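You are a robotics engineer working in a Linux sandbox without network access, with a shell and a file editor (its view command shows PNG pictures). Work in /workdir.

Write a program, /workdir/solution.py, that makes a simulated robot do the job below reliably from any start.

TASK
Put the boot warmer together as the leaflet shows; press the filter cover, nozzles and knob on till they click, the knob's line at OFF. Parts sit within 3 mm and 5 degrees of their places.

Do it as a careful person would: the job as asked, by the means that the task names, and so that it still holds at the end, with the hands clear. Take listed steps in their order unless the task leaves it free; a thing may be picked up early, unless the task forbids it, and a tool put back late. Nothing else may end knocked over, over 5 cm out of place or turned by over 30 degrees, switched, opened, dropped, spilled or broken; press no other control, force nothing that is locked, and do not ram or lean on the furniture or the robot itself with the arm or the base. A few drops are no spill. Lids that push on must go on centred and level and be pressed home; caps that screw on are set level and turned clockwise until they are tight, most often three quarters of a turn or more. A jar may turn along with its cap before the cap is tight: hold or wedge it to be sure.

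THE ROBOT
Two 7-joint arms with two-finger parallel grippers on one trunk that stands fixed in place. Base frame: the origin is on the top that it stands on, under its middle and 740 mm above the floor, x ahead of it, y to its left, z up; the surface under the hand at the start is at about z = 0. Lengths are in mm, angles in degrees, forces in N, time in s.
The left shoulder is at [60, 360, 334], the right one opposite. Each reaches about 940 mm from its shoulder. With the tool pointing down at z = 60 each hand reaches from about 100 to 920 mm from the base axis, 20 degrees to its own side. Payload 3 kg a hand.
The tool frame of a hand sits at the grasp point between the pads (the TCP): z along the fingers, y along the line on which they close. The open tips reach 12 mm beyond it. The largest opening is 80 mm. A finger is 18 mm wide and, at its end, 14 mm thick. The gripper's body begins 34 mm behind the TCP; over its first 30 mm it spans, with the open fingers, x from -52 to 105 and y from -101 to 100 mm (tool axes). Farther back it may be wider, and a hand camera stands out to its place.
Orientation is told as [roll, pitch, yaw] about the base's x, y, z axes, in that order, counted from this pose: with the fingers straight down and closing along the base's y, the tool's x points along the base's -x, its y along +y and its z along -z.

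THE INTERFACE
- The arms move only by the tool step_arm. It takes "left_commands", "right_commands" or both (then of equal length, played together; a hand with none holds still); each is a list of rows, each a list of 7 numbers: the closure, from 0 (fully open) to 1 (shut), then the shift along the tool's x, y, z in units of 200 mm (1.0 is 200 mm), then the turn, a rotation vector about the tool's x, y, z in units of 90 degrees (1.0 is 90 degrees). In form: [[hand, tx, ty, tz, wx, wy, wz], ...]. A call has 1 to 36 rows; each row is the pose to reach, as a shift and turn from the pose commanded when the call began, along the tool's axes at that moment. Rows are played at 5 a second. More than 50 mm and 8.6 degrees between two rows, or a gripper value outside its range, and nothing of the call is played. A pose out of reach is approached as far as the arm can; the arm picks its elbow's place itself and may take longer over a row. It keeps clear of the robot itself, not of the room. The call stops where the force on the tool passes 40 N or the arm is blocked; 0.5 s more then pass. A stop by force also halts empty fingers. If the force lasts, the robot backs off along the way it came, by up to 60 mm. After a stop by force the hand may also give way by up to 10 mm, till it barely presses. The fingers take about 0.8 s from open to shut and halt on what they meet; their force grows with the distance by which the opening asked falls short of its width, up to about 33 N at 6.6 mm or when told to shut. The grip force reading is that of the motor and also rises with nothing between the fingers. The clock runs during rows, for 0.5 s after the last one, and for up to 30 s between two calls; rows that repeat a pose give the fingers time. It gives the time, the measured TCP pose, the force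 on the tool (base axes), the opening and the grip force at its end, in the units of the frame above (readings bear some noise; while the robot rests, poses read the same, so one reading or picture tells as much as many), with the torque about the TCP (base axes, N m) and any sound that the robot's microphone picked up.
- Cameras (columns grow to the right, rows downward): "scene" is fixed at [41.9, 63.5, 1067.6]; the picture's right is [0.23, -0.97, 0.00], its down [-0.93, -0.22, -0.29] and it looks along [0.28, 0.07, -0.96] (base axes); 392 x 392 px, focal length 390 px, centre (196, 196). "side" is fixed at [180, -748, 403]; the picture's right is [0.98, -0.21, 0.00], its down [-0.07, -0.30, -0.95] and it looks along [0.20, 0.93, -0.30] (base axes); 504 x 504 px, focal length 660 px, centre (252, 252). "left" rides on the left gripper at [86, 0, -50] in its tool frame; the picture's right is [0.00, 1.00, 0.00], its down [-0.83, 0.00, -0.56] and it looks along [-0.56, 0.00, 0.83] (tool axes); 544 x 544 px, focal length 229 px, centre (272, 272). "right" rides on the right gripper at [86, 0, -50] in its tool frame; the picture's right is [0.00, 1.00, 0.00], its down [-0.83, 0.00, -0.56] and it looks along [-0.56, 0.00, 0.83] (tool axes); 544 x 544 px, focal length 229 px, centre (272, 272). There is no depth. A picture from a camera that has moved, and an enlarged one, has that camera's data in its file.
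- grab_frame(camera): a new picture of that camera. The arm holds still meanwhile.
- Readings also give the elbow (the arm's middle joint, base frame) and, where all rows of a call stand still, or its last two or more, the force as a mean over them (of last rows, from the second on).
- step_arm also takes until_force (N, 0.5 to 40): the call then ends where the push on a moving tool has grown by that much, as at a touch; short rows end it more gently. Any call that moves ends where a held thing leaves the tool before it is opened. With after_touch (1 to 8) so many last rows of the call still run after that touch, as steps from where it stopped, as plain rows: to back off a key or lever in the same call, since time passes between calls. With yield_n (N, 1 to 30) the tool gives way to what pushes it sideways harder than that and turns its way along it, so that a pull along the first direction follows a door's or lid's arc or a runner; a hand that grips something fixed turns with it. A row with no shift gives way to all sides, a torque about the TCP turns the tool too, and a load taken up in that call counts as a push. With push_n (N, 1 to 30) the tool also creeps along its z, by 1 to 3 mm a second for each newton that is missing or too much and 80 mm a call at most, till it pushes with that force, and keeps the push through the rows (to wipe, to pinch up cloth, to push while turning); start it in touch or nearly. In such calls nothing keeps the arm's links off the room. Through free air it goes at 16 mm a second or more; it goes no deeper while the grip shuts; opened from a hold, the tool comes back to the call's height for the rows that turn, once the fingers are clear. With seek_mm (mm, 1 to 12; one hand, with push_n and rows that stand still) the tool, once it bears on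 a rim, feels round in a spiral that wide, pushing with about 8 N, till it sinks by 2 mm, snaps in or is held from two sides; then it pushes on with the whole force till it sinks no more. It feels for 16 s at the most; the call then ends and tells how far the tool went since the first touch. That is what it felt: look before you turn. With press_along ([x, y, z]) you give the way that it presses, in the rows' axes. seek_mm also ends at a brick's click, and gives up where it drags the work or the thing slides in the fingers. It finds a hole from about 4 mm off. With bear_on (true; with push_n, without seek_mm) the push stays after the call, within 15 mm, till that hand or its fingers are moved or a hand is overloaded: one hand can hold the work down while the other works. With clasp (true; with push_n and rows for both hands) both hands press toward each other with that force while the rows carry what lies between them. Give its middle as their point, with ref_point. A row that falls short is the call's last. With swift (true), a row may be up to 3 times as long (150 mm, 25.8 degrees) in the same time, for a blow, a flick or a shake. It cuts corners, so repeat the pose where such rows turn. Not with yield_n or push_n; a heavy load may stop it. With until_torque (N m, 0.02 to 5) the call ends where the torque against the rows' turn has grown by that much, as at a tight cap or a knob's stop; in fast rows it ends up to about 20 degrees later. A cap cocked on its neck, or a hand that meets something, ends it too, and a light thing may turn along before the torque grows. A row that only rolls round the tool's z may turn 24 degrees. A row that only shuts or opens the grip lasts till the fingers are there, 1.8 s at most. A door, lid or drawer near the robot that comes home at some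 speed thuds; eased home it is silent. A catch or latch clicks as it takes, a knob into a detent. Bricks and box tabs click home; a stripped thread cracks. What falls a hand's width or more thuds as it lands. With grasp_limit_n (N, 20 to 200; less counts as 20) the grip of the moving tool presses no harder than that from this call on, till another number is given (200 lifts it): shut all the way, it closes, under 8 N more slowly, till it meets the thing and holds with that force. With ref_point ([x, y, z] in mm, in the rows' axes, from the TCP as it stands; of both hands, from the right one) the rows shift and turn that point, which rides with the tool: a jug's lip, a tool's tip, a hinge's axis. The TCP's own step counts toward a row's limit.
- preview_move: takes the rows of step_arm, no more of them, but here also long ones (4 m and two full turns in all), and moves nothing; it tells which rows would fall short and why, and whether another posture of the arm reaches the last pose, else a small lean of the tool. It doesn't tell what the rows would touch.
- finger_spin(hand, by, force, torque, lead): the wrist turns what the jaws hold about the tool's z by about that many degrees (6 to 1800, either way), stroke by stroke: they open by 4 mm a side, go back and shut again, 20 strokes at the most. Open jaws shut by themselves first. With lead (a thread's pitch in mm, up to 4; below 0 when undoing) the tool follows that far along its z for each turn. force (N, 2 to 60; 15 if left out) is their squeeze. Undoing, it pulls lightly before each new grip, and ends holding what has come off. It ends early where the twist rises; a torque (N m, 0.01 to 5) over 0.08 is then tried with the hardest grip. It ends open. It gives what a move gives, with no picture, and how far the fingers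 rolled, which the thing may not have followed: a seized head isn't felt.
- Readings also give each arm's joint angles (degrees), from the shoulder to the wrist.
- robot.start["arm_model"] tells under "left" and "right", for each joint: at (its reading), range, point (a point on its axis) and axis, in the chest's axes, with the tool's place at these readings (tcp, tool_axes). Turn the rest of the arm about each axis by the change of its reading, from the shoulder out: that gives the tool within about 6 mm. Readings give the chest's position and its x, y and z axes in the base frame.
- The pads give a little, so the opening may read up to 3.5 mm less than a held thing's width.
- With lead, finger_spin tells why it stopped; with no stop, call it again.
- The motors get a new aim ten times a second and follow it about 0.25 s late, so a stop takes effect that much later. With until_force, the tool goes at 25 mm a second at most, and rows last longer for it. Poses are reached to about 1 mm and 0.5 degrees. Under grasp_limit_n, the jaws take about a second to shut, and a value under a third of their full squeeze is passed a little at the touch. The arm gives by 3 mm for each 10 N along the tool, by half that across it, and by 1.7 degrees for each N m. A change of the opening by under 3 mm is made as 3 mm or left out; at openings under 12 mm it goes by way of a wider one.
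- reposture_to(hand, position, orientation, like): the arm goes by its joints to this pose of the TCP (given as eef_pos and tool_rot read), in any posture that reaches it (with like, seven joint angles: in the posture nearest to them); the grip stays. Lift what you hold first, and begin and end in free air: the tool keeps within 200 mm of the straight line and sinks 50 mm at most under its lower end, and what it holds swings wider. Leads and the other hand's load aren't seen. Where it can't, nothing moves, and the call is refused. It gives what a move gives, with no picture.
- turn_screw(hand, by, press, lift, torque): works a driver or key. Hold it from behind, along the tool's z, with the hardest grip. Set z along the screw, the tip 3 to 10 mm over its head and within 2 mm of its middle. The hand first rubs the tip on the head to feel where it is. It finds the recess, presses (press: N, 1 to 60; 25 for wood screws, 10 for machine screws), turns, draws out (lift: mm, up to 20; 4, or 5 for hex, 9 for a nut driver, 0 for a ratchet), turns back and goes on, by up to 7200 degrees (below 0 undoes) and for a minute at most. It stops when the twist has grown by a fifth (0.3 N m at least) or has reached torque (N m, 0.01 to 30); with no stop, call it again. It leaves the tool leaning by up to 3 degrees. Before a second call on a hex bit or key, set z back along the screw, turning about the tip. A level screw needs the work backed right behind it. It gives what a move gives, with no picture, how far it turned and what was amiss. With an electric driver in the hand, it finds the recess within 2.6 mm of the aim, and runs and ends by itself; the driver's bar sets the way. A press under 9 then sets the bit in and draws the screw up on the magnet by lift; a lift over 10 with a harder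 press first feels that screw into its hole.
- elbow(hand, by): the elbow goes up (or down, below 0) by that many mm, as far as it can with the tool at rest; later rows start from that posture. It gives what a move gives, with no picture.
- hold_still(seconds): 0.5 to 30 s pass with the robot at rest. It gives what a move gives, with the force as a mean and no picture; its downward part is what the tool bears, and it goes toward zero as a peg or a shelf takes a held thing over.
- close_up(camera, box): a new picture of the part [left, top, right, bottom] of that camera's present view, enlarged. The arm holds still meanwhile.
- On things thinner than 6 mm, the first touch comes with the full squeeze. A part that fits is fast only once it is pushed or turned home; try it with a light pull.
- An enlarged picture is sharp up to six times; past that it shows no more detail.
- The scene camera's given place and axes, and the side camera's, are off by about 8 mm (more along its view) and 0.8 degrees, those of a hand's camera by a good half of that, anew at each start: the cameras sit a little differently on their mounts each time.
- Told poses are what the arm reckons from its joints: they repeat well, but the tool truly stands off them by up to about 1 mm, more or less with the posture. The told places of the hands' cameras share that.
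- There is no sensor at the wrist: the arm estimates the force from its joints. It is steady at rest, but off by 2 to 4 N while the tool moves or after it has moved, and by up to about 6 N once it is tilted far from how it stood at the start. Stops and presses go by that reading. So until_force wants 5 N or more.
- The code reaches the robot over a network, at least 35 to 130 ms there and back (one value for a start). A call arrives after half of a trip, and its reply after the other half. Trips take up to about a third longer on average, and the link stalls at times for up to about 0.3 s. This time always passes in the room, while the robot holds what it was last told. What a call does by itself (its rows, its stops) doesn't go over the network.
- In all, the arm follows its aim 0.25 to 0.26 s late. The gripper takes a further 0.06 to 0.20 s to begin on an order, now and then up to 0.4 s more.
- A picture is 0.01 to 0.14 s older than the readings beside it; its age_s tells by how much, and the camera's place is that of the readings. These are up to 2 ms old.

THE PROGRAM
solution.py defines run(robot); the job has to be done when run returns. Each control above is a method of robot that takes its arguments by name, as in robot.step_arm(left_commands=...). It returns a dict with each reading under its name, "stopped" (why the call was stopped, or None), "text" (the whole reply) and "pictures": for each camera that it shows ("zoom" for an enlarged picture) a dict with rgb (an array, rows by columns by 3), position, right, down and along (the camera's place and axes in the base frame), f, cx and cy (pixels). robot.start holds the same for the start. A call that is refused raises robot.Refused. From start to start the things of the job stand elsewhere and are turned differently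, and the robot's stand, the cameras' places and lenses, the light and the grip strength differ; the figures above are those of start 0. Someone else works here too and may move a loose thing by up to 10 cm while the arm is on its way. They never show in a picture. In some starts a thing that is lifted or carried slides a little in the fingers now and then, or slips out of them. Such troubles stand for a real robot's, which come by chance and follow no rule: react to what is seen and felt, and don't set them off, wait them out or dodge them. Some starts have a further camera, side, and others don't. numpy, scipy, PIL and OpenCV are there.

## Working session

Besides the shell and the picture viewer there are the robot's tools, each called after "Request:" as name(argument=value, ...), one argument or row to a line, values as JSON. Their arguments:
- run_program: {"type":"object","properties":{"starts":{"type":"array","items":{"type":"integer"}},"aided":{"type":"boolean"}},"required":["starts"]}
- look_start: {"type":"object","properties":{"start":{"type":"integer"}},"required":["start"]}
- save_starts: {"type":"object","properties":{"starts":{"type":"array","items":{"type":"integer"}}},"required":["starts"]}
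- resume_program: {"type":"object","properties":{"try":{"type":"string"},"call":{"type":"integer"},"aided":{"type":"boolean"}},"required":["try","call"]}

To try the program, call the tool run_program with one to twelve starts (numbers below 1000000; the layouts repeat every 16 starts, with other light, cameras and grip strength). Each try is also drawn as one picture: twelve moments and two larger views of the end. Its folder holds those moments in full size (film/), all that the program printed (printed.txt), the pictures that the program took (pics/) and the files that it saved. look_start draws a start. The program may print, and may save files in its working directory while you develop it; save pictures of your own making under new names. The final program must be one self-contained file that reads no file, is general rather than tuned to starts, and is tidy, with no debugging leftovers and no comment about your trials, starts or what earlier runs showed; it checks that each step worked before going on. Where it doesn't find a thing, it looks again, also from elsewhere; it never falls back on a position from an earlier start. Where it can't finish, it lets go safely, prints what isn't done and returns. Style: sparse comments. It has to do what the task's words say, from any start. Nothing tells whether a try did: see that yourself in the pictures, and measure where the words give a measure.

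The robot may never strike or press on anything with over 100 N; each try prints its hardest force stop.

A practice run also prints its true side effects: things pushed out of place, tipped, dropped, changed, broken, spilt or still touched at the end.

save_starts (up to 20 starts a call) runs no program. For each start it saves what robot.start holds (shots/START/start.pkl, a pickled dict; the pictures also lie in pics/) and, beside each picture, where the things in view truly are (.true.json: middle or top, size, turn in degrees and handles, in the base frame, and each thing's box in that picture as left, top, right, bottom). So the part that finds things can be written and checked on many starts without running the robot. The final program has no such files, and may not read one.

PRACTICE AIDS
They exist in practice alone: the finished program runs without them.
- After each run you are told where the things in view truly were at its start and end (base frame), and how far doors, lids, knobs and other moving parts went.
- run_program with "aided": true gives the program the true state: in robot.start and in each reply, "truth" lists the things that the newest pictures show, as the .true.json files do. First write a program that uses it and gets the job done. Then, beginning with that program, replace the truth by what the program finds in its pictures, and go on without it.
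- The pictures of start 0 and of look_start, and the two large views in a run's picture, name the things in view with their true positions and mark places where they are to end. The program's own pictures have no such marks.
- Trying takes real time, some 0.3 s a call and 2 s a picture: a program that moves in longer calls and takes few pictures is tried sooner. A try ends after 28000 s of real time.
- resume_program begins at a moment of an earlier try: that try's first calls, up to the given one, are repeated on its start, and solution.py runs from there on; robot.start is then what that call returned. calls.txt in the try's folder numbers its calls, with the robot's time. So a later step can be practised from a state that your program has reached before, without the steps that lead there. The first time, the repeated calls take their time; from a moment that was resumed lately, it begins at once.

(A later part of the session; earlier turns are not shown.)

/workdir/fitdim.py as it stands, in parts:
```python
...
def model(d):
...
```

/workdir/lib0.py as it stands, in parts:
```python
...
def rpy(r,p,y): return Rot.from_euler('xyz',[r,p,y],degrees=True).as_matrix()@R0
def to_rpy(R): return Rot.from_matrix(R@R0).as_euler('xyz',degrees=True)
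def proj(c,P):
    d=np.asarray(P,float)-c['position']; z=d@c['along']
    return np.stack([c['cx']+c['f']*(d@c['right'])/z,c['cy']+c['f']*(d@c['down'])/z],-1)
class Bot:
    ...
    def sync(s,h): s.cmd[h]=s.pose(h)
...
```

View /tmp/a.png

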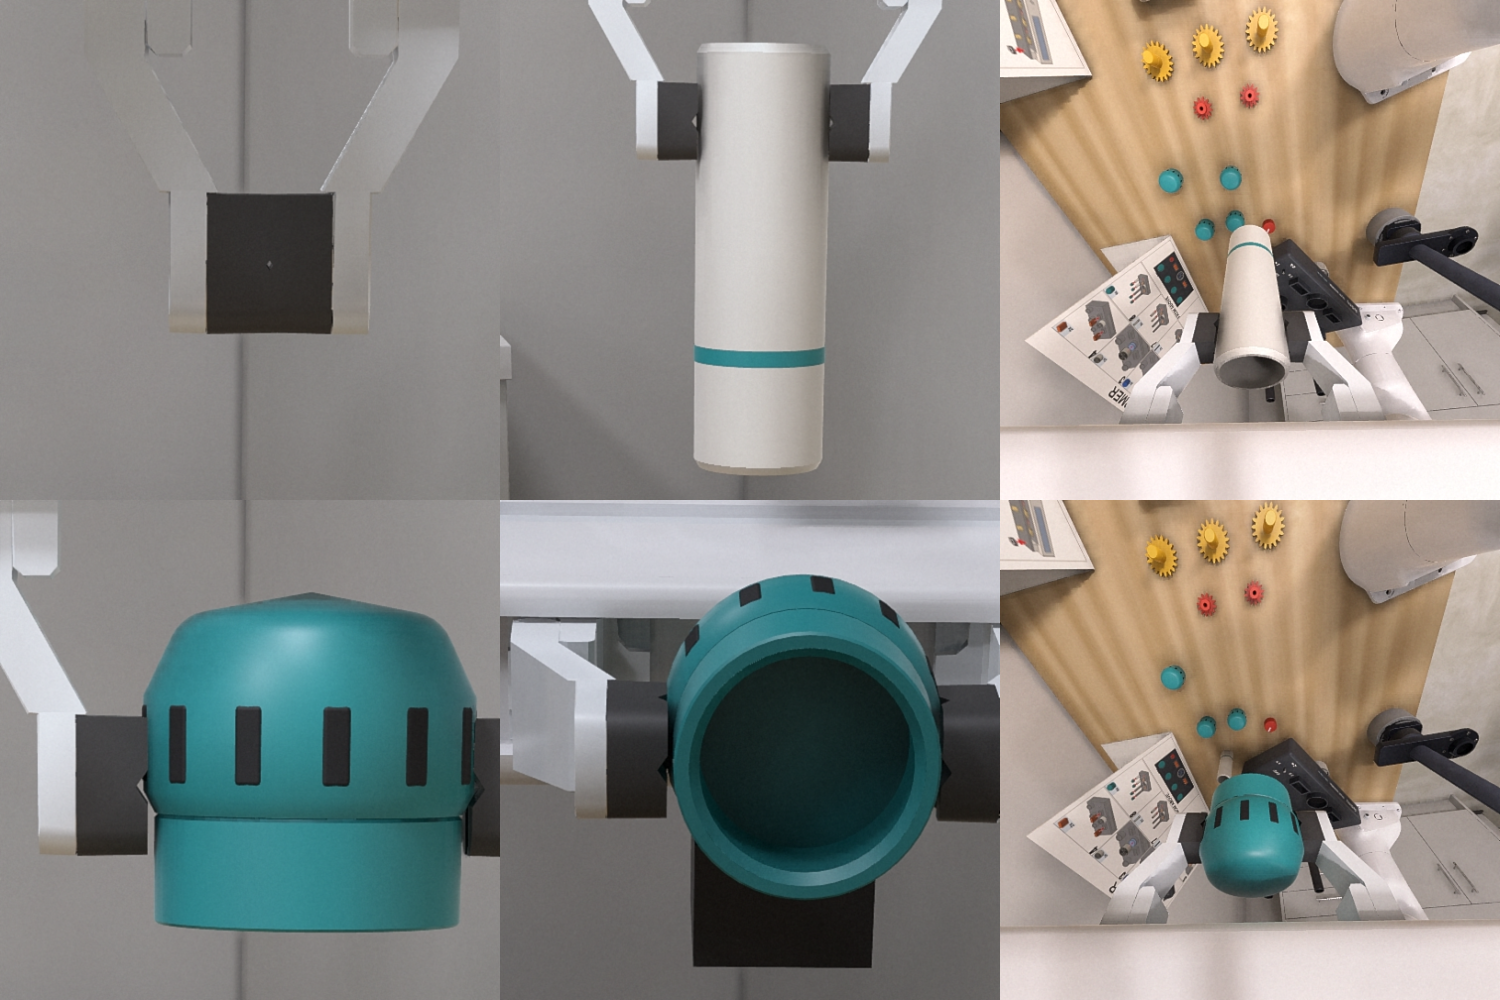

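```bash
cd /workdir
mkdir -p src; cat > src/a_geometry.py <<'E'
"""Assembles the boot warmer in the leaflet's order, with both arms and their hand cameras."""
import itertools

import cv2
import numpy as np
from scipy.ndimage import gaussian_filter1d, map_coordinates
from scipy.optimize import least_squares
from scipy.spatial.transform import Rotation

X, Y, Z = np.eye(3)
TOOL_DOWN = np.diag([-1.0, 1.0, -1.0])
HANDS = ("left", "right")


# ---------------------------------------------------------------- geometry

def unit(v):
    v = np.asarray(v, float)
    return v / np.maximum(np.linalg.norm(v, axis=-1, keepdims=True), 1e-9)


def turn(axis, degrees):
    return Rotation.from_rotvec(np.multiply.outer(degrees, axis), degrees=True).as_matrix()


def pose(p=(0, 0, 0), R=np.eye(3)):
    T = np.eye(4)
    T[:3, :3], T[:3, 3] = R, p
    return T


def shifted(T, by):
    T = T.copy()
    T[..., :3, 3] += by
    return T


def place(T, points):
    return np.asarray(points, float) @ np.swapaxes(T[..., :3, :3], -1, -2) + T[..., None, :3, 3]


def gap_between(A, B):
    angle = Rotation.from_matrix(A[:3, :3].T @ B[:3, :3]).magnitude()
    return np.linalg.norm(A[:3, 3] - B[:3, 3]), np.degrees(angle)


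def ring(r, z, n=36):
    a = np.arange(n) * 2 * np.pi / n
    return np.stack([r * np.cos(a), r * np.sin(a), np.full(n, float(z))], 1)


def corners(low, high):
    return np.array(list(itertools.product(*zip(low, high))), float)


def skin(low, high, spacing):
    """Points over the surface of a box."""
    axes = [np.linspace(a, b, max(2, int(np.ceil((b - a) / spacing)) + 1)) for a, b in zip(low, high)]
    grid = np.stack(np.meshgrid(*axes), -1).reshape(-1, 3)
    return grid[((grid == low) | (grid == high)).any(1)]


class Solid:
    """A box, or a cylinder along its own z."""

    def __init__(self, low, high, round_=False, T=np.eye(4)):
        self.low, self.high, self.round = np.array(low, float), np.array(high, float), round_
        self.T, self.half = T, (self.high - self.low) / 2
        self.R = T[:3, :3]
        self.centre = T[:3, 3] + self.R @ (self.low + self.half)
        self.reach = np.linalg.norm(self.half)

    def at(self, T):
        return Solid(self.low, self.high, self.round, T @ self.T)

    def distance(self, points):
        p = (points - self.centre) @ self.R
        if self.round:
            d = np.stack([np.hypot(p[..., 0], p[..., 1]) - self.half[0], abs(p[..., 2]) - self.half[2]], -1)
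        else:
            d = abs(p) - self.half
        return np.linalg.norm(np.maximum(d, 0), axis=-1) + np.minimum(d.max(-1), 0)

    def hides(self, eye, points, grow=0.0):
        """Whether the solid lies between the eye and each point."""
        o, d = (eye - self.centre) @ self.R, (points - eye) @ self.R
        d = np.where(abs(d) < 1e-9, 1e-9, d)
        half = self.half + grow
        t = np.stack([(-half - o) / d, (half - o) / d])
        enter, leave = t.min(0).max(-1), t.max(0).min(-1)
        if self.round:
            a, b = d[..., 0] ** 2 + d[..., 1] ** 2, d[..., :2] @ o[:2]
            root = np.sqrt(np.maximum(b * b - a * (o[:2] @ o[:2] - half[0] ** 2), 0))
            enter, leave = np.maximum(enter, (-b - root) / a), np.minimum(leave, (-b + root) / a)
        return (enter < leave) & (enter < 1) & (leave > 0)


def cylinder(r, z0, z1, x=0.0, y=0.0):
    return Solid((x - r, y - r, z0), (x + r, y + r, z1), True)


E
cat > src/b_arm.py <<'E'
# ---------------------------------------------------------------- the arms' shape and kinematics

PALM = [Solid((-23, -101, -62), (23, 101, -33)), Solid((-32, -104, -104), (32, 104, -62)),
        Solid((-53, -24, -82), (-25, 24, -41)), Solid((72, -15, -83), (110, 15, -46)),
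        Solid((30, -7, -110), (80, 7, -68)), Solid((-45, -100, -158), (45, 90, -104))]
PALM_POINTS = np.vstack([skin(s.low, s.high, 14 if s.high[2] > -50 else 22) for s in PALM])


def fingers(gap):
    sections = [(-6, 12, 0, 14, 9), (-16, -6, 6, 20, 10), (-34, -16, 11, 26, 11)]
    return [Solid((-w, min(s * (gap / 2 + a), s * (gap / 2 + b)), z0), (w, max(s * (gap / 2 + a), s * (gap / 2 + b)), z1))
            for z0, z1, a, b, w in sections for s in (-1, 1)]


def finger_points(gap):
    return np.vstack([skin(s.low, s.high, 9.5) for s in fingers(gap)])


class Chain:
    """Kinematics of one arm, for whole batches of postures, and spheres that cover its links."""

    def __init__(self, model, chest):
        self.rest = np.array(model["at"], float)
        self.low, self.high = np.array(model["range"], float).T
        self.points = place(chest, model["point"])
        self.axes = unit(np.array(model["axis"]) @ chest[:3, :3].T)
        tool = Rotation.from_matrix(np.array(model["tool_axes"]).T).as_matrix()
        self.tool = chest @ pose(model["tcp"], tool)
        self.shoulder = self.points[0]
        cross = np.cross(np.eye(3), self.axes[:, None])
        self.skew, self.skew2 = cross, cross @ cross
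        self.cover_links()

    def cover_links(self):
        shoulder, upper, elbow, wrist, flange = self.points[[0, 2, 3, 4, 6]]
        a2, a4, a6 = self.axes[[1, 3, 5]]
        up = unit(upper - shoulder)
        fore = self.axes[4] * np.sign(self.axes[4] @ (wrist - elbow))
        down = self.tool[:3, 2]
        neck = flange - down * ((flange - wrist) @ down)
        rods = [(0, shoulder - 200 * Z, shoulder, 60, 5), (1, shoulder - 72 * a2, shoulder + 72 * a2, 60, 4),
                (1, shoulder - 70 * Z - 35 * a2, shoulder - 70 * Z - 35 * a2, 62, 1),
                (2, shoulder + 70 * up + 35 * a2, shoulder + 260 * up, 62, 5),
                (3, elbow - 55 * a4, elbow + 55 * a4, 60, 3), (3, upper - 50 * up, elbow, 58, 3),
                (4, elbow, wrist - 300 * fore, 60, 3), (5, wrist - 280 * fore, wrist - 215 * fore, 60, 3),
                (5, wrist - 170 * fore + 55 * a6, wrist - 50 * fore + 85 * a6, 40, 5),
                (5, wrist + 5 * a6, wrist + 82 * a6, 52, 3), (6, wrist, neck, 54, 3),
                (6, neck - 35 * down, neck + 62 * down, 50, 4)]
        self.link = np.concatenate([[rod[0]] * rod[4] for rod in rods])
        self.balls = np.vstack([np.linspace(a, b, n) for _, a, b, _, n in rods])
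        self.radii = np.concatenate([[float(rod[3])] * rod[4] for rod in rods])
        hand = [(0, y, z, 40) for y in (-72, -25, 25, 72) for z in (-68, -122)]
        hand += [(91, 0, -64, 26), (55, 0, -85, 20), (-38, 0, -62, 30), (0, -42, -10, 28), (0, 42, -10, 28)]
        hand = np.array(hand, float)
        self.link = np.concatenate([self.link, [7] * len(hand)])
        self.balls = np.vstack([self.balls, place(self.tool, hand[:, :3])])
        self.radii = np.concatenate([self.radii, hand[:, 3]])

    def motions(self, q):
        """How each link has moved from rest: [..., 8, 4, 4]."""
        angle = np.radians(q - self.rest)[..., None, None]
        R = np.eye(3) + np.sin(angle) * self.skew + (1 - np.cos(angle)) * self.skew2
        step = np.zeros(R.shape[:-2] + (4, 4))
        step[..., :3, :3], step[..., 3, 3] = R, 1
        step[..., :3, 3] = self.points - (R @ self.points[..., None])[..., 0]
        out = [np.broadcast_to(np.eye(4), step.shape[:-3] + (4, 4))]
        for j in range(7):
            out.append(out[-1] @ step[..., j, :, :])
        return np.stack(out, -3)

    def forward(self, q):
        return self.motions(q)[..., 7, :, :] @ self.tool

    def spheres(self, q):
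        M = self.motions(q)[..., self.link, :, :]
        return (M[..., :3, :3] @ self.balls[..., None])[..., 0] + M[..., :3, 3]

    def solve(self, T, q, rounds=40, margin=3.0):
        """Moves the postures q [n, 7] by the least that brings the tool to T; also tells which arrived."""
        q, T = np.array(q, float), np.broadcast_to(T, (len(q), 4, 4))
        arrived, busy = np.zeros(len(q), bool), np.arange(len(q))
        for _ in range(rounds):
            M = self.motions(q[busy])
            now = M[:, 7] @ self.tool
            spin = Rotation.from_matrix(T[busy, :3, :3] @ now[:, :3, :3].transpose(0, 2, 1)).as_rotvec()
            error = np.hstack([(T[busy, :3, 3] - now[:, :3, 3]) / 300, spin])
            done = np.linalg.norm(error, axis=1) < 1e-3
            arrived[busy[done]] = True
            busy, M, now, error = busy[~done], M[~done, :7], now[~done], error[~done]
            if not len(busy):
                break
            axes = (M[..., :3, :3] @ self.axes[..., None])[..., 0]
            points = (M[..., :3, :3] @ self.points[..., None])[..., 0] + M[..., :3, 3]
            Jt = np.concatenate([np.cross(axes, now[:, None, :3, 3] - points) / 300, axes], -1)
            stuck = (q[busy] <= self.low + margin) | (q[busy] >= self.high - margin)
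            Jt = Jt * np.where(stuck, 0.3, 1.0)[..., None]
            step = Jt @ np.linalg.solve(Jt.transpose(0, 2, 1) @ Jt + 2e-3 * np.eye(6), error[..., None])
            step = np.degrees(step[..., 0]) * np.where(stuck, 0.3, 1.0)
            step /= np.maximum(abs(step).max(1, keepdims=True) / 25, 1)
            q[busy] = np.clip(q[busy] + step, self.low + margin, self.high - margin)
        return q, arrived


E
cat > t_overlay.py <<'E'
import pickle,sys
exec(open('src/a_geometry.py').read()+open('src/b_arm.py').read())
from lib0 import proj,rpy
def load(s): return pickle.load(open(f'shots/{s}/start.pkl','rb'))
ims=[]
for s,cam in ((4,'scene'),(10,'scene'),(3,'scene'),(6,'side'),(13,'scene'),(9,'side')):
    d=load(s); c=d['pictures'][cam]; k=520/c['rgb'].shape[0]
    im=cv2.resize(c['rgb'],(520,520),interpolation=cv2.INTER_CUBIC)
    for h in HANDS:
        ch=Chain(d['arm_model'][h],pose(d['chest position'],np.array(d['chest axes']).T))
        for P,r in zip(ch.spheres(np.array(d[h+'_joint angles'])),ch.radii):
            z=(P-c['position'])@c['along']
            if z>80: cv2.circle(im,tuple((proj(c,P)*k).astype(int)),int(r*c['f']/z*k),(255,0,0),1)
        for z in(0,140):
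            for u in proj(c,ring(75,z)+ch.shoulder*[1,1,0]): cv2.circle(im,tuple((u*k).astype(int)),1,(0,160,0),-1)
    for z in(0,100,300,600):
        for u in proj(c,ring(45 if z<200 else 15,z)): cv2.circle(im,tuple((u*k).astype(int)),1,(0,255,0),-1)
    ims.append(im)
cv2.imwrite('/tmp/a.png',np.vstack([np.hstack(ims[:3]),np.hstack(ims[3:])])[...,::-1])
d=load(0); ch=Chain(d['arm_model']['right'],pose(d['chest position'],np.array(d['chest axes']).T))
for t,l,c in pickle.load(open('runs/005_start0/log.pkl','rb'))[::3]:
    print(np.round(gap_between(ch.forward(np.array(l['right_joint angles'])),pose(l['right_eef_pos'],rpy(*l['right_tool_rot']))),2),end=' ')
E
python3 t_overlay.py
```

```text
[0.58 0.1 ] [0.62 0.08] [0.55 0.09] [0.4  0.15] [0.5 0.1] [0.45 0.1 ] [0.47 0.03] [0.65 0.14] [0.55 0.04] 
```

View /tmp/a.png

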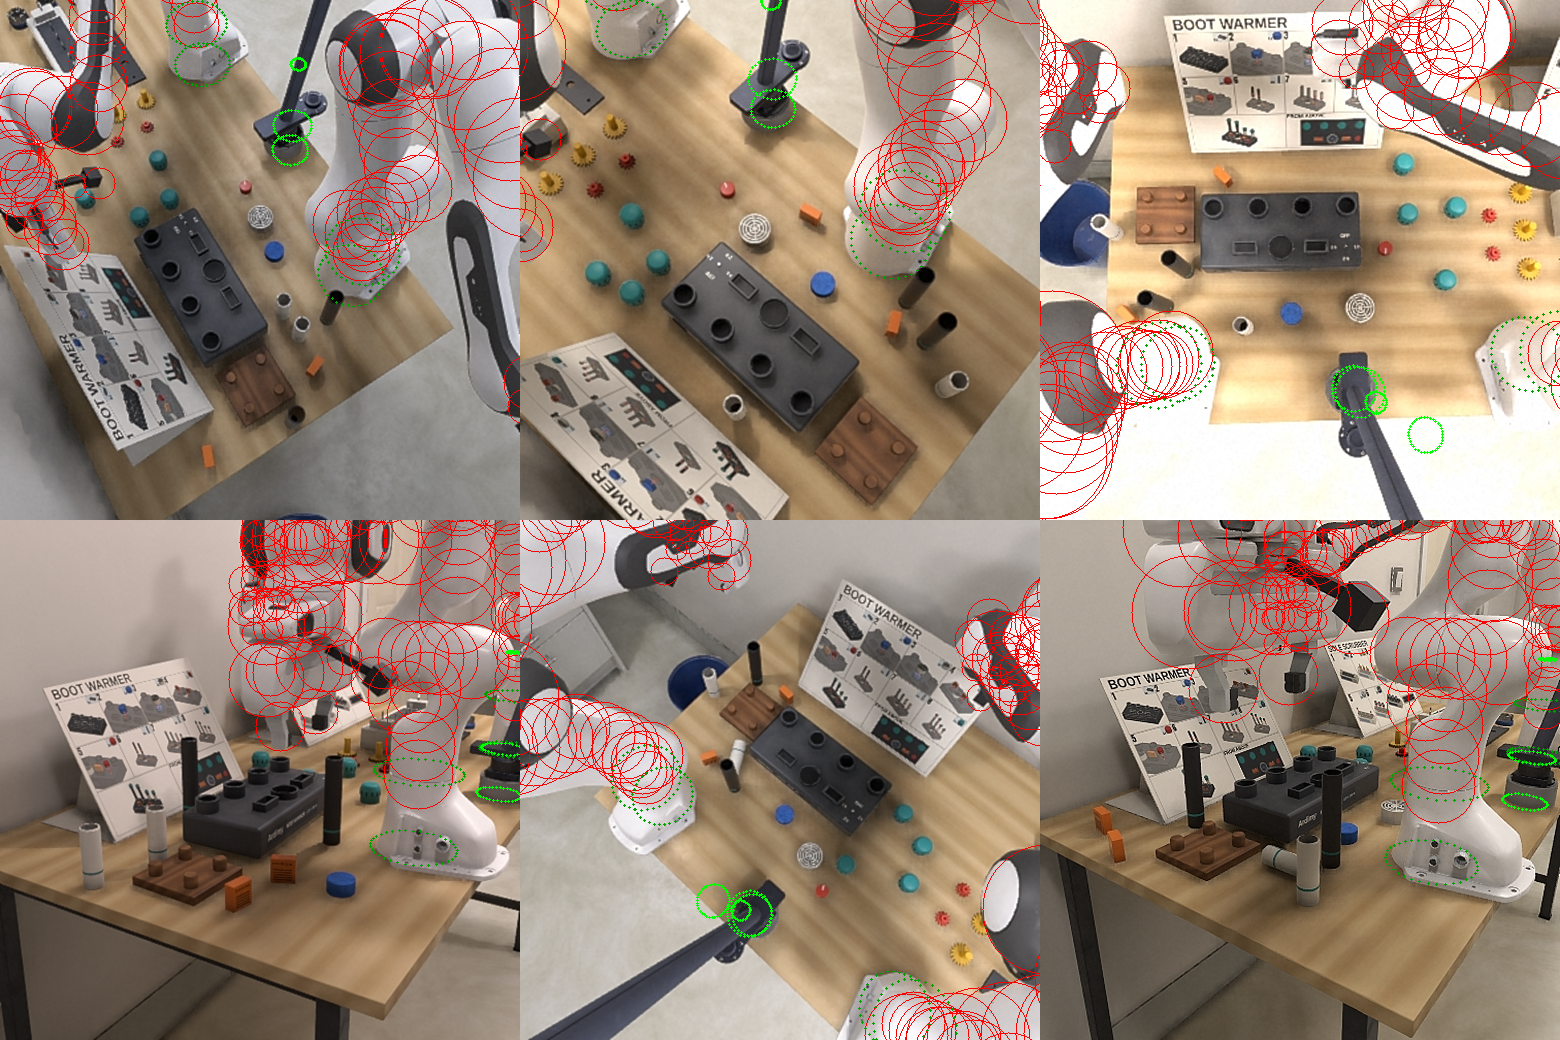

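Request:
save_starts(
  starts=[16,17,18,19,20,21,22,23,24,25,26,27,28,29,30,31,32,33,34,35],
)

```text
shots/16: start.pkl, pics/000_scene.true.json, pics/000_right.true.json, pics/000_left.true.json, pics/000_side.true.json
shots/17: start.pkl, pics/000_scene.true.json, pics/000_right.true.json, pics/000_left.true.json, pics/000_side.true.json
shots/18: start.pkl, pics/000_scene.true.json, pics/000_right.true.json, pics/000_left.true.json, pics/000_side.true.json
shots/19: start.pkl, pics/000_scene.true.json, pics/000_right.true.json, pics/000_left.true.json, pics/000_side.true.json
shots/20: start.pkl, pics/000_scene.true.json, pics/000_right.true.json, pics/000_left.true.json, pics/000_side.true.json
shots/21: start.pkl, pics/000_scene.true.json, pics/000_right.true.json, pics/000_left.true.json, pics/000_side.true.json
shots/22: start.pkl, pics/000_scene.true.json, pics/000_right.true.json, pics/000_left.true.json, pics/000_side.true.json
shots/23: start.pkl, pics/000_scene.true.json, pics/000_right.true.json, pics/000_left.true.json, pics/000_side.true.json
shots/24: start.pkl, pics/000_scene.true.json, pics/000_right.true.json, pics/000_left.true.json, pics/000_side.true.json
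shots/25: start.pkl, pics/000_scene.true.json, pics/000_right.true.json, pics/000_left.true.json, pics/000_side.true.json
shots/26: start.pkl, pics/000_scene.true.json, pics/000_right.true.json, pics/000_left.true.json, pics/000_side.true.json
shots/27: start.pkl, pics/000_scene.true.json, pics/000_right.true.json, pics/000_left.true.json, pics/000_side.true.json
shots/28: start.pkl, pics/000_scene.true.json, pics/000_right.true.json, pics/000_left.true.json, pics/000_side.true.json
shots/29: start.pkl, pics/000_scene.true.json, pics/000_right.true.json, pics/000_left.true.json, pics/000_side.true.json
shots/30: start.pkl, pics/000_scene.true.json, pics/000_right.true.json, pics/000_left.true.json, pics/000_side.true.json
shots/31: start.pkl, pics/000_scene.true.json, pics/000_right.true.json, pics/000_left.true.json, pics/000_side.true.json
shots/32: start.pkl, pics/000_scene.true.json, pics/000_right.true.json, pics/000_left.true.json, pics/000_side.true.json
shots/33: start.pkl, pics/000_scene.true.json, pics/000_right.true.json, pics/000_left.true.json, pics/000_side.true.json
shots/34: start.pkl, pics/000_scene.true.json, pics/000_right.true.json, pics/000_left.true.json, pics/000_side.true.json
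shots/35: start.pkl, pics/000_scene.true.json, pics/000_right.true.json, pics/000_left.true.json, pics/000_side.true.json
```

Request:
save_starts(
  starts=[36,37,38,39,40,41,42,43,44,45,46,47,48,49,50,51,52,53,54,55],
)

```text
shots/36: start.pkl, pics/000_scene.true.json, pics/000_right.true.json, pics/000_left.true.json, pics/000_side.true.json
start 37: the simulator could not run this start; take another
shots/38: start.pkl, pics/000_scene.true.json, pics/000_right.true.json, pics/000_left.true.json, pics/000_side.true.json
shots/39: start.pkl, pics/000_scene.true.json, pics/000_right.true.json, pics/000_left.true.json, pics/000_side.true.json
shots/40: start.pkl, pics/000_scene.true.json, pics/000_right.true.json, pics/000_left.true.json, pics/000_side.true.json
shots/41: start.pkl, pics/000_scene.true.json, pics/000_right.true.json, pics/000_left.true.json, pics/000_side.true.json
shots/42: start.pkl, pics/000_scene.true.json, pics/000_right.true.json, pics/000_left.true.json, pics/000_side.true.json
shots/43: start.pkl, pics/000_scene.true.json, pics/000_right.true.json, pics/000_left.true.json, pics/000_side.true.json
shots/44: start.pkl, pics/000_scene.true.json, pics/000_right.true.json, pics/000_left.true.json, pics/000_side.true.json
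shots/45: start.pkl, pics/000_scene.true.json, pics/000_right.true.json, pics/000_left.true.json, pics/000_side.true.json
shots/46: start.pkl, pics/000_scene.true.json, pics/000_right.true.json, pics/000_left.true.json, pics/000_side.true.json
shots/47: start.pkl, pics/000_scene.true.json, pics/000_right.true.json, pics/000_left.true.json, pics/000_side.true.json
shots/48: start.pkl, pics/000_scene.true.json, pics/000_right.true.json, pics/000_left.true.json, pics/000_side.true.json
shots/49: start.pkl, pics/000_scene.true.json, pics/000_right.true.json, pics/000_left.true.json, pics/000_side.true.json
shots/50: start.pkl, pics/000_scene.true.json, pics/000_right.true.json, pics/000_left.true.json, pics/000_side.true.json
shots/51: start.pkl, pics/000_scene.true.json, pics/000_right.true.json, pics/000_left.true.json, pics/000_side.true.json
shots/52: start.pkl, pics/000_scene.true.json, pics/000_right.true.json, pics/000_left.true.json, pics/000_side.true.json
shots/53: start.pkl, pics/000_scene.true.json, pics/000_right.true.json, pics/000_left.true.json, pics/000_side.true.json
shots/54: start.pkl, pics/000_scene.true.json, pics/000_right.true.json, pics/000_left.true.json, pics/000_side.true.json
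shots/55: start.pkl, pics/000_scene.true.json, pics/000_right.true.json, pics/000_left.true.json, pics/000_side.true.json
```

```bash
cd /workdir; cat > truth.py <<'E'
import json,glob,pickle,os
def load(s): return pickle.load(open(f'/workdir/shots/{s}/start.pkl','rb'))
def things(s):
    th={}
    for f in glob.glob(f'/workdir/shots/{s}/pics/*.true.json'):
        for t in json.load(open(f))['things']: th[(t['name'],tuple(t['centre']))]=t
    return [th[k] for k in sorted(th)]
STARTS=sorted(int(x) for x in os.listdir('/workdir/shots'))
E
python3 - <<'E'
from truth import *
import numpy as np,cv2
from lib0 import proj
for s in STARTS:
    if s<16: continue
    a={(t['name'],tuple(t['centre'])) for t in things(s)}; b={(t['name'],tuple(t['centre'])) for t in things(s%16)}
    d=load(s)
    if a!=b: print(s,'diff',[x for x in a-b][:3],[x for x in b-a][:3])
print([(s,'side' in load(s)['pictures']) for s in STARTS if 'side' not in load(s)['pictures']])
ims=[]
for s in STARTS[:54]:
    d=load(s); ims.append(cv2.resize(d['pictures']['right']['rgb'][:400],(174,128),interpolation=cv2.INTER_AREA))
im2=[cv2.resize(load(s)['pictures']['scene']['rgb'],(87,87),interpolation=cv2.INTER_AREA) for s in STARTS[:54]]
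cv2.imwrite('/tmp/a.png',np.vstack([np.hstack(ims[i:i+9]) for i in range(0,54,9)]+[np.hstack(im2[i:i+18]) for i in range(0,54,18)])[...,::-1])
E
```

```text
17 diff [('nozzle', (325.0, -112.0, 21.0)), ('leaflet', (625.0, 110.0, 133.0)), ('peg board', (378.0, 387.0, 18.0))] [('warmer base', (359.0, 115.0, 43.0)), ('peg board', (377.0, 387.0, 18.0)), ('nozzle', (325.0, -111.0, 21.0))]
18 diff [('warmer base', (359.0, 215.0, 43.0)), ('charcoal cartridge', (547.0, 500.0, 21.0))] [('charcoal cartridge', (547.0, 499.0, 21.0)), ('warmer base', (360.0, 215.0, 43.0))]
20 diff [('peg board', (378.0, 480.0, 18.0)), ('nozzle', (324.0, 1.0, 21.0)), ('filter cover', (166.0, 159.0, 14.0))] [('nozzle', (324.0, 0.0, 21.0)), ('filter cover', (167.0, 159.0, 14.0)), ('charcoal cartridge', (254.0, 516.0, 21.0))]
21 diff [('large gear', (408.0, -297.0, 23.0)), ('leaflet', (618.0, -515.0, 133.0))] [('leaflet', (617.0, -515.0, 133.0)), ('peg board', (378.0, 480.0, 18.0))]
23 diff [('warmer base', (360.0, 115.0, 43.0)), ('nozzle', (466.0, -99.0, 21.0)), ('nozzle', (151.0, -147.0, 21.0))] [('nozzle', (466.0, -98.0, 21.0)), ('warmer base', (359.0, 115.0, 43.0)), ('leaflet', (621.0, 125.0, 133.0))]
24 diff [('nozzle', (404.0, -250.0, 21.0))] [('nozzle', (404.0, -249.0, 21.0))]
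25 diff [('warmer base', (360.0, 315.0, 43.0)), ('leaflet', (619.0, 339.0, 133.0)), ('charcoal cartridge', (597.0, 628.0, 21.0))] [('leaflet', (619.0, 340.0, 133.0)), ('warmer base', (359.0, 315.0, 43.0)), ('charcoal cartridge', (596.0, 628.0, 21.0))]
26 diff [('warmer base', (359.0, 315.0, 43.0)), ('nozzle', (471.0, 16.0, 21.0)), ('charcoal cartridge', (120.0, 228.0, 21.0))] [('warmer base', (360.0, 315.0, 43.0)), ('nozzle', (471.0, 15.0, 21.0)), ('charcoal cartridge', (121.0, 228.0, 21.0))]
30 diff [('charcoal cartridge', (481.0, 346.0, 21.0)), ('nozzle', (290.0, -224.0, 21.0)), ('nozzle', (467.0, -128.0, 21.0))] [('charcoal cartridge', (481.0, 347.0, 21.0)), ('nozzle', (290.0, -223.0, 21.0)), ('nozzle', (467.0, -127.0, 21.0))]
31 diff [('filter cover', (219.0, -16.0, 14.0)), ('leaflet', (610.0, 78.0, 133.0))] [('leaflet', (610.0, 77.0, 133.0)), ('filter cover', (219.0, -17.0, 14.0))]
33 diff [('nozzle', (325.0, -112.0, 21.0)), ('leaflet', (625.0, 110.0, 133.0)), ('peg board', (378.0, 387.0, 18.0))] [('warmer base', (359.0, 115.0, 43.0)), ('peg board', (377.0, 387.0, 18.0)), ('nozzle', (325.0, -111.0, 21.0))]
34 diff [('warmer base', (359.0, 215.0, 43.0)), ('charcoal cartridge', (547.0, 500.0, 21.0))] [('charcoal cartridge', (547.0, 499.0, 21.0)), ('warmer base', (360.0, 215.0, 43.0))]
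36 diff [('peg board', (378.0, 480.0, 18.0)), ('nozzle', (324.0, 1.0, 21.0)), ('filter cover', (166.0, 159.0, 14.0))] [('nozzle', (324.0, 0.0, 21.0)), ('filter cover', (167.0, 159.0, 14.0)), ('charcoal cartridge', (254.0, 516.0, 21.0))]
38 diff [('warmer base', (351.0, 396.0, 43.0)), ('nozzle', (339.0, 52.0, 21.0)), ('air filter', (104.0, 577.0, 12.0))] [('nozzle', (339.0, 53.0, 21.0)), ('warmer base', (350.0, 396.0, 43.0)), ('air filter', (103.0, 577.0, 12.0))]
42 diff [('large gear', (408.0, -197.0, 23.0)), ('charcoal cartridge', (120.0, 228.0, 21.0)), ('warmer base', (359.0, 315.0, 43.0))] [('charcoal cartridge', (121.0, 228.0, 21.0)), ('warmer base', (360.0, 315.0, 43.0)), ('small gear', (358.0, -123.0, 10.0))]
50 diff [('warmer base', (359.0, 215.0, 43.0)), ('charcoal cartridge', (547.0, 500.0, 21.0))] [('charcoal cartridge', (547.0, 499.0, 21.0)), ('warmer base', (360.0, 215.0, 43.0))]
52 diff [('peg board', (378.0, 480.0, 18.0)), ('nozzle', (324.0, 1.0, 21.0)), ('filter cover', (166.0, 159.0, 14.0))] [('nozzle', (324.0, 0.0, 21.0)), ('filter cover', (167.0, 159.0, 14.0)), ('charcoal cartridge', (254.0, 516.0, 21.0))]
[]
```

View /tmp/a.png

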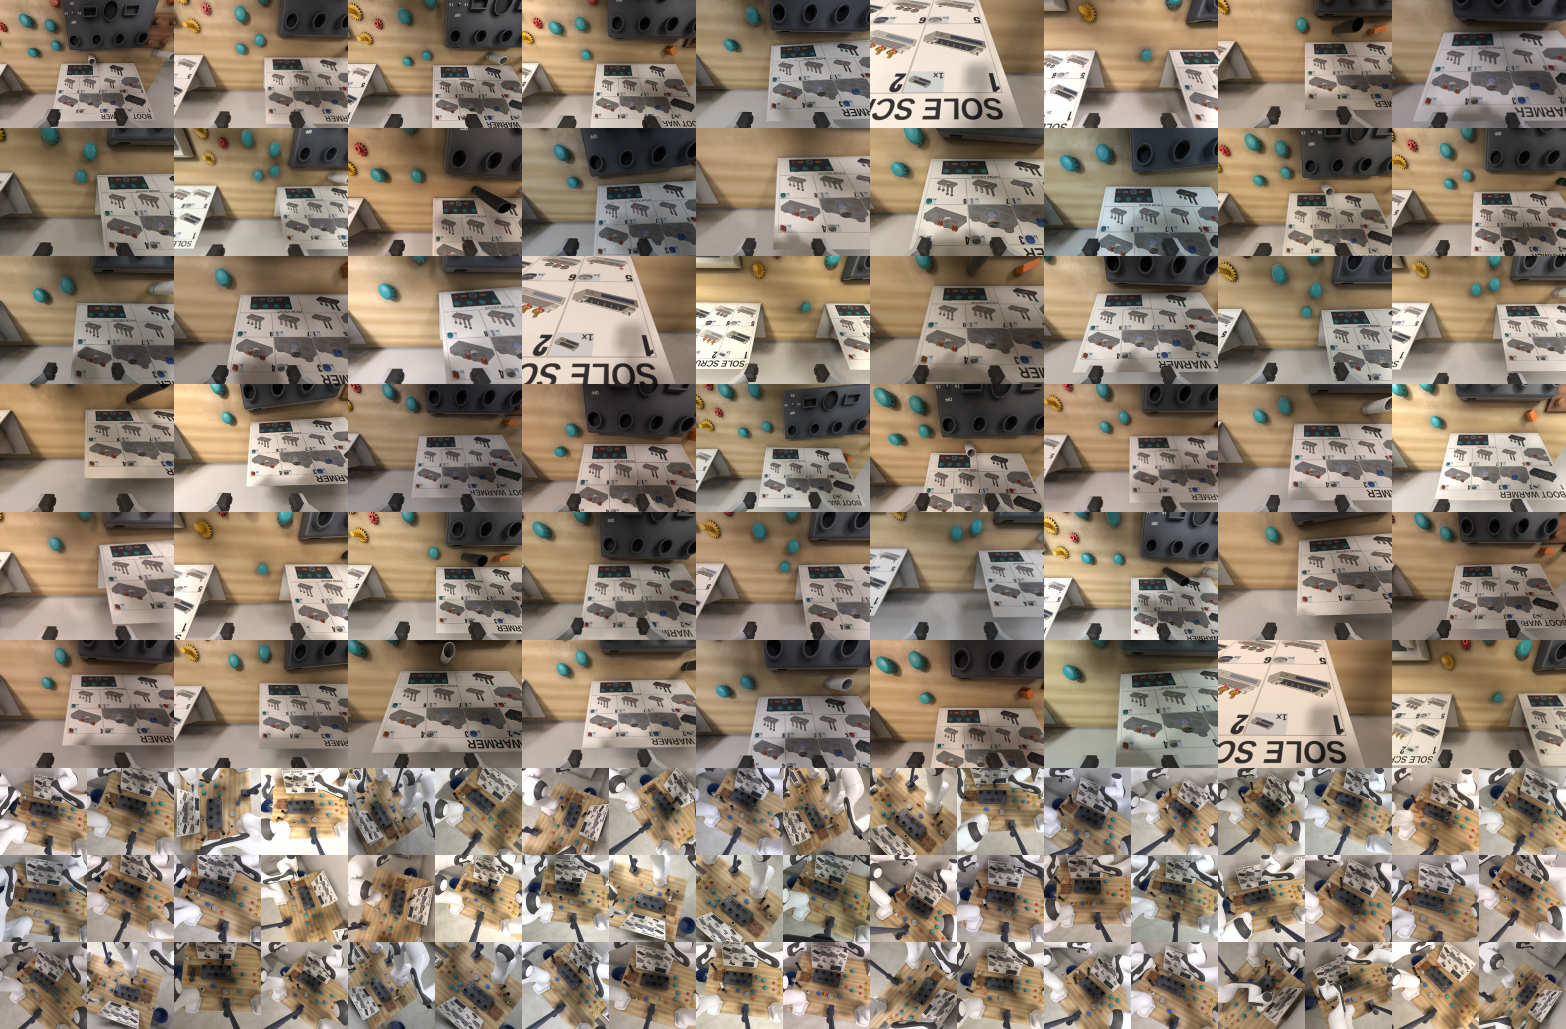

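```bash
cd /workdir; cat > t_col.py <<'E'
from truth import *
import numpy as np,cv2,json,collections
from lib0 import proj
S=collections.defaultdict(list); W=[]
for s in STARTS:
    d=load(s)
    for cam in('scene','left','right','side'):
        c=d['pictures'][cam]; im=c['rgb'].astype(float)+3
        L=np.log(im); u=L[...,0]-L[...,1]; v=L[...,2]-L[...,1]; y=L.mean(2)
        g=np.stack(np.meshgrid(np.arange(100,700,8),np.arange(-400,500,8),[0]),-1).reshape(-1,3)
        p=proj(c,g).astype(int); ok=(p>=0).all(1)&(p<len(im)).all(1)&((g-c['position'])@c['along']>50); p=p[ok]
        uu,vv,yy=(a[p[:,1],p[:,0]] for a in(u,v,y)); m=(uu-vv>.3)&(vv<-.15)&(vv>-.8)&(uu<.5)&(uu>0)
        if m.sum()<100: continue
        w=np.array([np.median(uu[m]),np.median(vv[m]),np.median(yy[m])]); W.append(w)
        S['wood']+=list((np.stack([uu,vv,yy],1)[m]-w)[::40])
        if cam in('left','right'): S['hand'].append([np.median(a[490:540,150:400]) for a in(u,v,y)]-w)
        for t in json.load(open(f'shots/{s}/pics/000_{cam}.true.json'))['things']:
            l,tp,r,b=t['box']
            if min(l,tp)<2 or max(r,b)>len(im)-3 or cam=='side': continue
            cx,cy,a,bb=(l+r)//2,(tp+b)//2,max(1,(r-l)//6),max(1,(b-tp)//6)
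            S[t['name']].append([np.median(x[cy-bb:cy+bb+1,cx-a:cx+a+1]) for x in(u,v,y)]-w)
np.set_printoptions(precision=2,suppress=True,linewidth=200)
print('wood ref',np.percentile(W,[0,5,50,95,100],axis=0).T)
for k,v in S.items(): print(f'{k:20}',len(v),*np.percentile(v,[3,15,50,85,97],axis=0).T)
E
python3 t_col.py
```

```text
Traceback (most recent call last):
  File "/workdir/t_col.py", line 18, in <module>
    l,tp,r,b=t['box']
             ~^^^^^^^
KeyError: 'box'
```

```bash
cd /workdir; sed -i "s/l,tp,r,b=t\['box'\]/l,tp,r,b=t.get('box',[0]*4)/" t_col.py; python3 t_col.py
```

```text
wood ref [[ 0.08  0.14  0.19  0.24  0.29]
 [-0.4  -0.36 -0.3  -0.24 -0.21]
 [ 4.34  4.49  4.78  4.99  5.2 ]]
wood                 15840 [-0.04 -0.02  0.    0.03  0.14] [-0.08 -0.04  0.    0.04  0.1 ] [-0.85 -0.35 -0.    0.21  0.33]
warmer base          57 [-0.2  -0.19 -0.18 -0.17 -0.17] [0.31 0.32 0.33 0.34 0.36] [-1.1  -1.03 -0.82 -0.54 -0.46]
long tube            162 [-0.15 -0.08 -0.04 -0.01  0.08] [-0.05  0.09  0.15  0.22  0.29] [-1.87 -1.43 -1.04 -0.82 -0.61]
short tube           182 [-0.15 -0.13 -0.12 -0.09  0.  ] [0.07 0.17 0.22 0.25 0.27] [-2.17 -0.92  0.2   0.36  0.47]
charcoal cartridge   182 [0.35 0.39 0.43 0.47 0.5 ] [-0.63 -0.54 -0.44 -0.34 -0.24] [-1.04 -0.6  -0.18  0.02  0.16]
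air filter           67 [-0.68 -0.66 -0.65 -0.63 -0.62] [0.82 0.83 0.85 0.87 0.88] [-0.54 -0.42 -0.31 -0.13 -0.01]
nozzle               317 [-1.   -0.96 -0.9  -0.85 -0.81] [0.27 0.3  0.31 0.32 0.33] [-0.59 -0.4  -0.21 -0.05  0.05]
filter cover         57 [-0.16 -0.15 -0.14 -0.14 -0.13] [0.23 0.24 0.25 0.26 0.27] [-0.2  -0.01  0.21  0.37  0.45]
timer knob           56 [0.34 0.47 0.76 0.81 0.83] [0.11 0.13 0.15 0.22 0.24] [-0.76 -0.67 -0.37  0.02  0.2 ]
leaflet              31 [-0.15 -0.14 -0.13 -0.12 -0.12] [0.22 0.23 0.24 0.26 0.27] [-0.32 -0.19  0.03  0.21  0.34]
peg board            73 [-0.1   0.13  0.17  0.19  0.2 ] [-0.07 -0.06 -0.03  0.05  0.29] [-0.88 -0.5  -0.4  -0.16 -0.08]
hand                 110 [-0.16 -0.16 -0.13 -0.12 -0.11] [0.22 0.24 0.26 0.28 0.29] [-0.03  0.06  0.28  0.54  0.63]
small gear           8 [0.66 0.75 0.93 1.07 1.14] [-0.27 -0.06 -0.03  0.1   0.15] [-1.51 -1.26 -1.13 -0.56 -0.47]
large gear           7 [0.13 0.15 0.16 0.17 0.19] [-1.15 -1.12 -1.02 -0.97 -0.96] [-0.84 -0.82 -0.72 -0.63 -0.43]
```

```bash
cd /workdir
cat src/a_geometry.py src/b_arm.py lib0.py > solution.py; cat >> solution.py <<'E'
def run(robot):
    b=Bot(robot); d=robot.start; h='left'
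    ch=Chain(d['arm_model'][h],pose(d['chest position'],np.array(d['chest axes']).T))
    def go(q):
        T=ch.forward(np.array(q,float)); t0=b.last['clock']
        try: b.last=robot.reposture_to(hand=h,position=T[:3,3].tolist(),orientation=to_rpy(T[:3,:3]).tolist(),like=list(map(float,q)))
        except robot.Refused as e: print('REFUSED',q,e); return
        b.sync(h); print('want',np.round(q,1),T[:3,3].round(1),'got',b.last[h+'_joint angles'],b.last[h+'_eef_pos'],'dt',round(b.last['clock']-t0,2),b.last['stopped'])
    go([-50,-20,60,110,40,90,-120])
    print(b.last['text'].split('chest axes')[1])
E
```

```text
(no output)
```

Request:
run_program(
  starts=[0],
)

```text
start 0: the program ran to its end; ended at 0 s after 1 calls; force stops 0; side effects: none; picture: runs/008_start0/film.png
truly, at the start (base frame, mm): warmer base middle [362.0, 135.0, 43.0], turned -88.0 degrees; long tube middle [215.0, 473.0, 80.0], turned -73.0 degrees; long tube middle [380.0, 480.0, 80.0], turned -34.0 degrees; short tube middle [467.0, 420.0, 50.0], turned -5.0 degrees; short tube middle [485.0, 74.0, 50.0], turned 74.0 degrees; charcoal cartridge middle [233.0, 304.0, 21.0], turned 122.0 degrees; charcoal cartridge middle [275.0, 390.0, 21.0], turned -83.0 degrees; air filter middle [169.0, 231.0, 12.0], turned 66.0 degrees; nozzle middle [355.0, -102.0, 21.0], turned 13.0 degrees; nozzle middle [339.0, -199.0, 21.0], turned 8.0 degrees; nozzle middle [429.0, -97.0, 21.0], turned -107.0 degrees; nozzle middle [460.0, -220.0, 21.0], turned 50.0 degrees; filter cover middle [188.0, 94.0, 14.0], turned 146.0 degrees; timer knob middle [282.0, -69.0, 10.0], turned -32.0 degrees; leaflet middle [617.0, 115.0, 133.0], turned -90.0 degrees; peg board middle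 [378.0, 380.0, 18.0], turned -90.0 degrees
truly, at the end (base frame, mm): warmer base middle [362.0, 135.0, 43.0], turned -88.0 degrees; long tube middle [215.0, 473.0, 80.0], turned -73.0 degrees; long tube middle [380.0, 480.0, 80.0], turned -34.0 degrees; short tube middle [467.0, 420.0, 50.0], turned -5.0 degrees; short tube middle [485.0, 74.0, 50.0], turned 74.0 degrees; charcoal cartridge middle [233.0, 304.0, 21.0], turned 122.0 degrees; charcoal cartridge middle [275.0, 390.0, 21.0], turned -83.0 degrees; air filter middle [169.0, 231.0, 12.0], turned 66.0 degrees; nozzle middle [355.0, -102.0, 21.0], turned 13.0 degrees; nozzle middle [339.0, -199.0, 21.0], turned 8.0 degrees; nozzle middle [429.0, -97.0, 21.0], turned -107.0 degrees; nozzle middle [460.0, -220.0, 21.0], turned 50.0 degrees; filter cover middle [188.0, 94.0, 14.0], turned 146.0 degrees; timer knob middle [282.0, -69.0, 10.0], turned -32.0 degrees; leaflet middle [617.0, 115.0, 133.0], turned -90.0 degrees; peg board middle [378.0, 380.0, 18.0], turned -90.0 degrees
REFUSED [-50, -20, 60, 110, 40, 90, -120] it found no way there; nothing moved
: [[1.0, 0.0004, 0.0], [-0.0004, 1.0, 0.0], [0.0, 0.0, 1.0]]
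```

```bash
cd /workdir; python3 - <<'E'
s=open('solution.py').read()
s=s[:s.index("    go([-50,-20,60")]+'''
    q=np.array(d['left_joint angles'],float)
    print(ch.forward(np.array([-50,-20,60,110,40,90,-120.]))[:3,3])
    for dq in ([0,0,0,-10,0,10,0],[0,0,0,0,0,0,-100],[0,0,0,0,0,0,200],[0,0,0,0,0,0,-100],[-30,0,0,0,0,0,0],[-20,0,20,0,20,0,0],[0,30,0,-30,0,0,0],[0,0,0,0,0,50,0],[0,0,0,0,-80,0,0],[60,0,0,0,0,0,0],[-90,0,0,0,0,0,0],[2,0,0,0,0,0,0],[0,0,0,0,0,0,0],[90,0,-90,0,0,0,0]):
        q=np.array(b.last['left_joint angles'])+dq; go(q)
    print(b.last['text'].split('chest axes')[1])
'''
open('solution.py','w').write(s)
E
```

```text
(no output)
```

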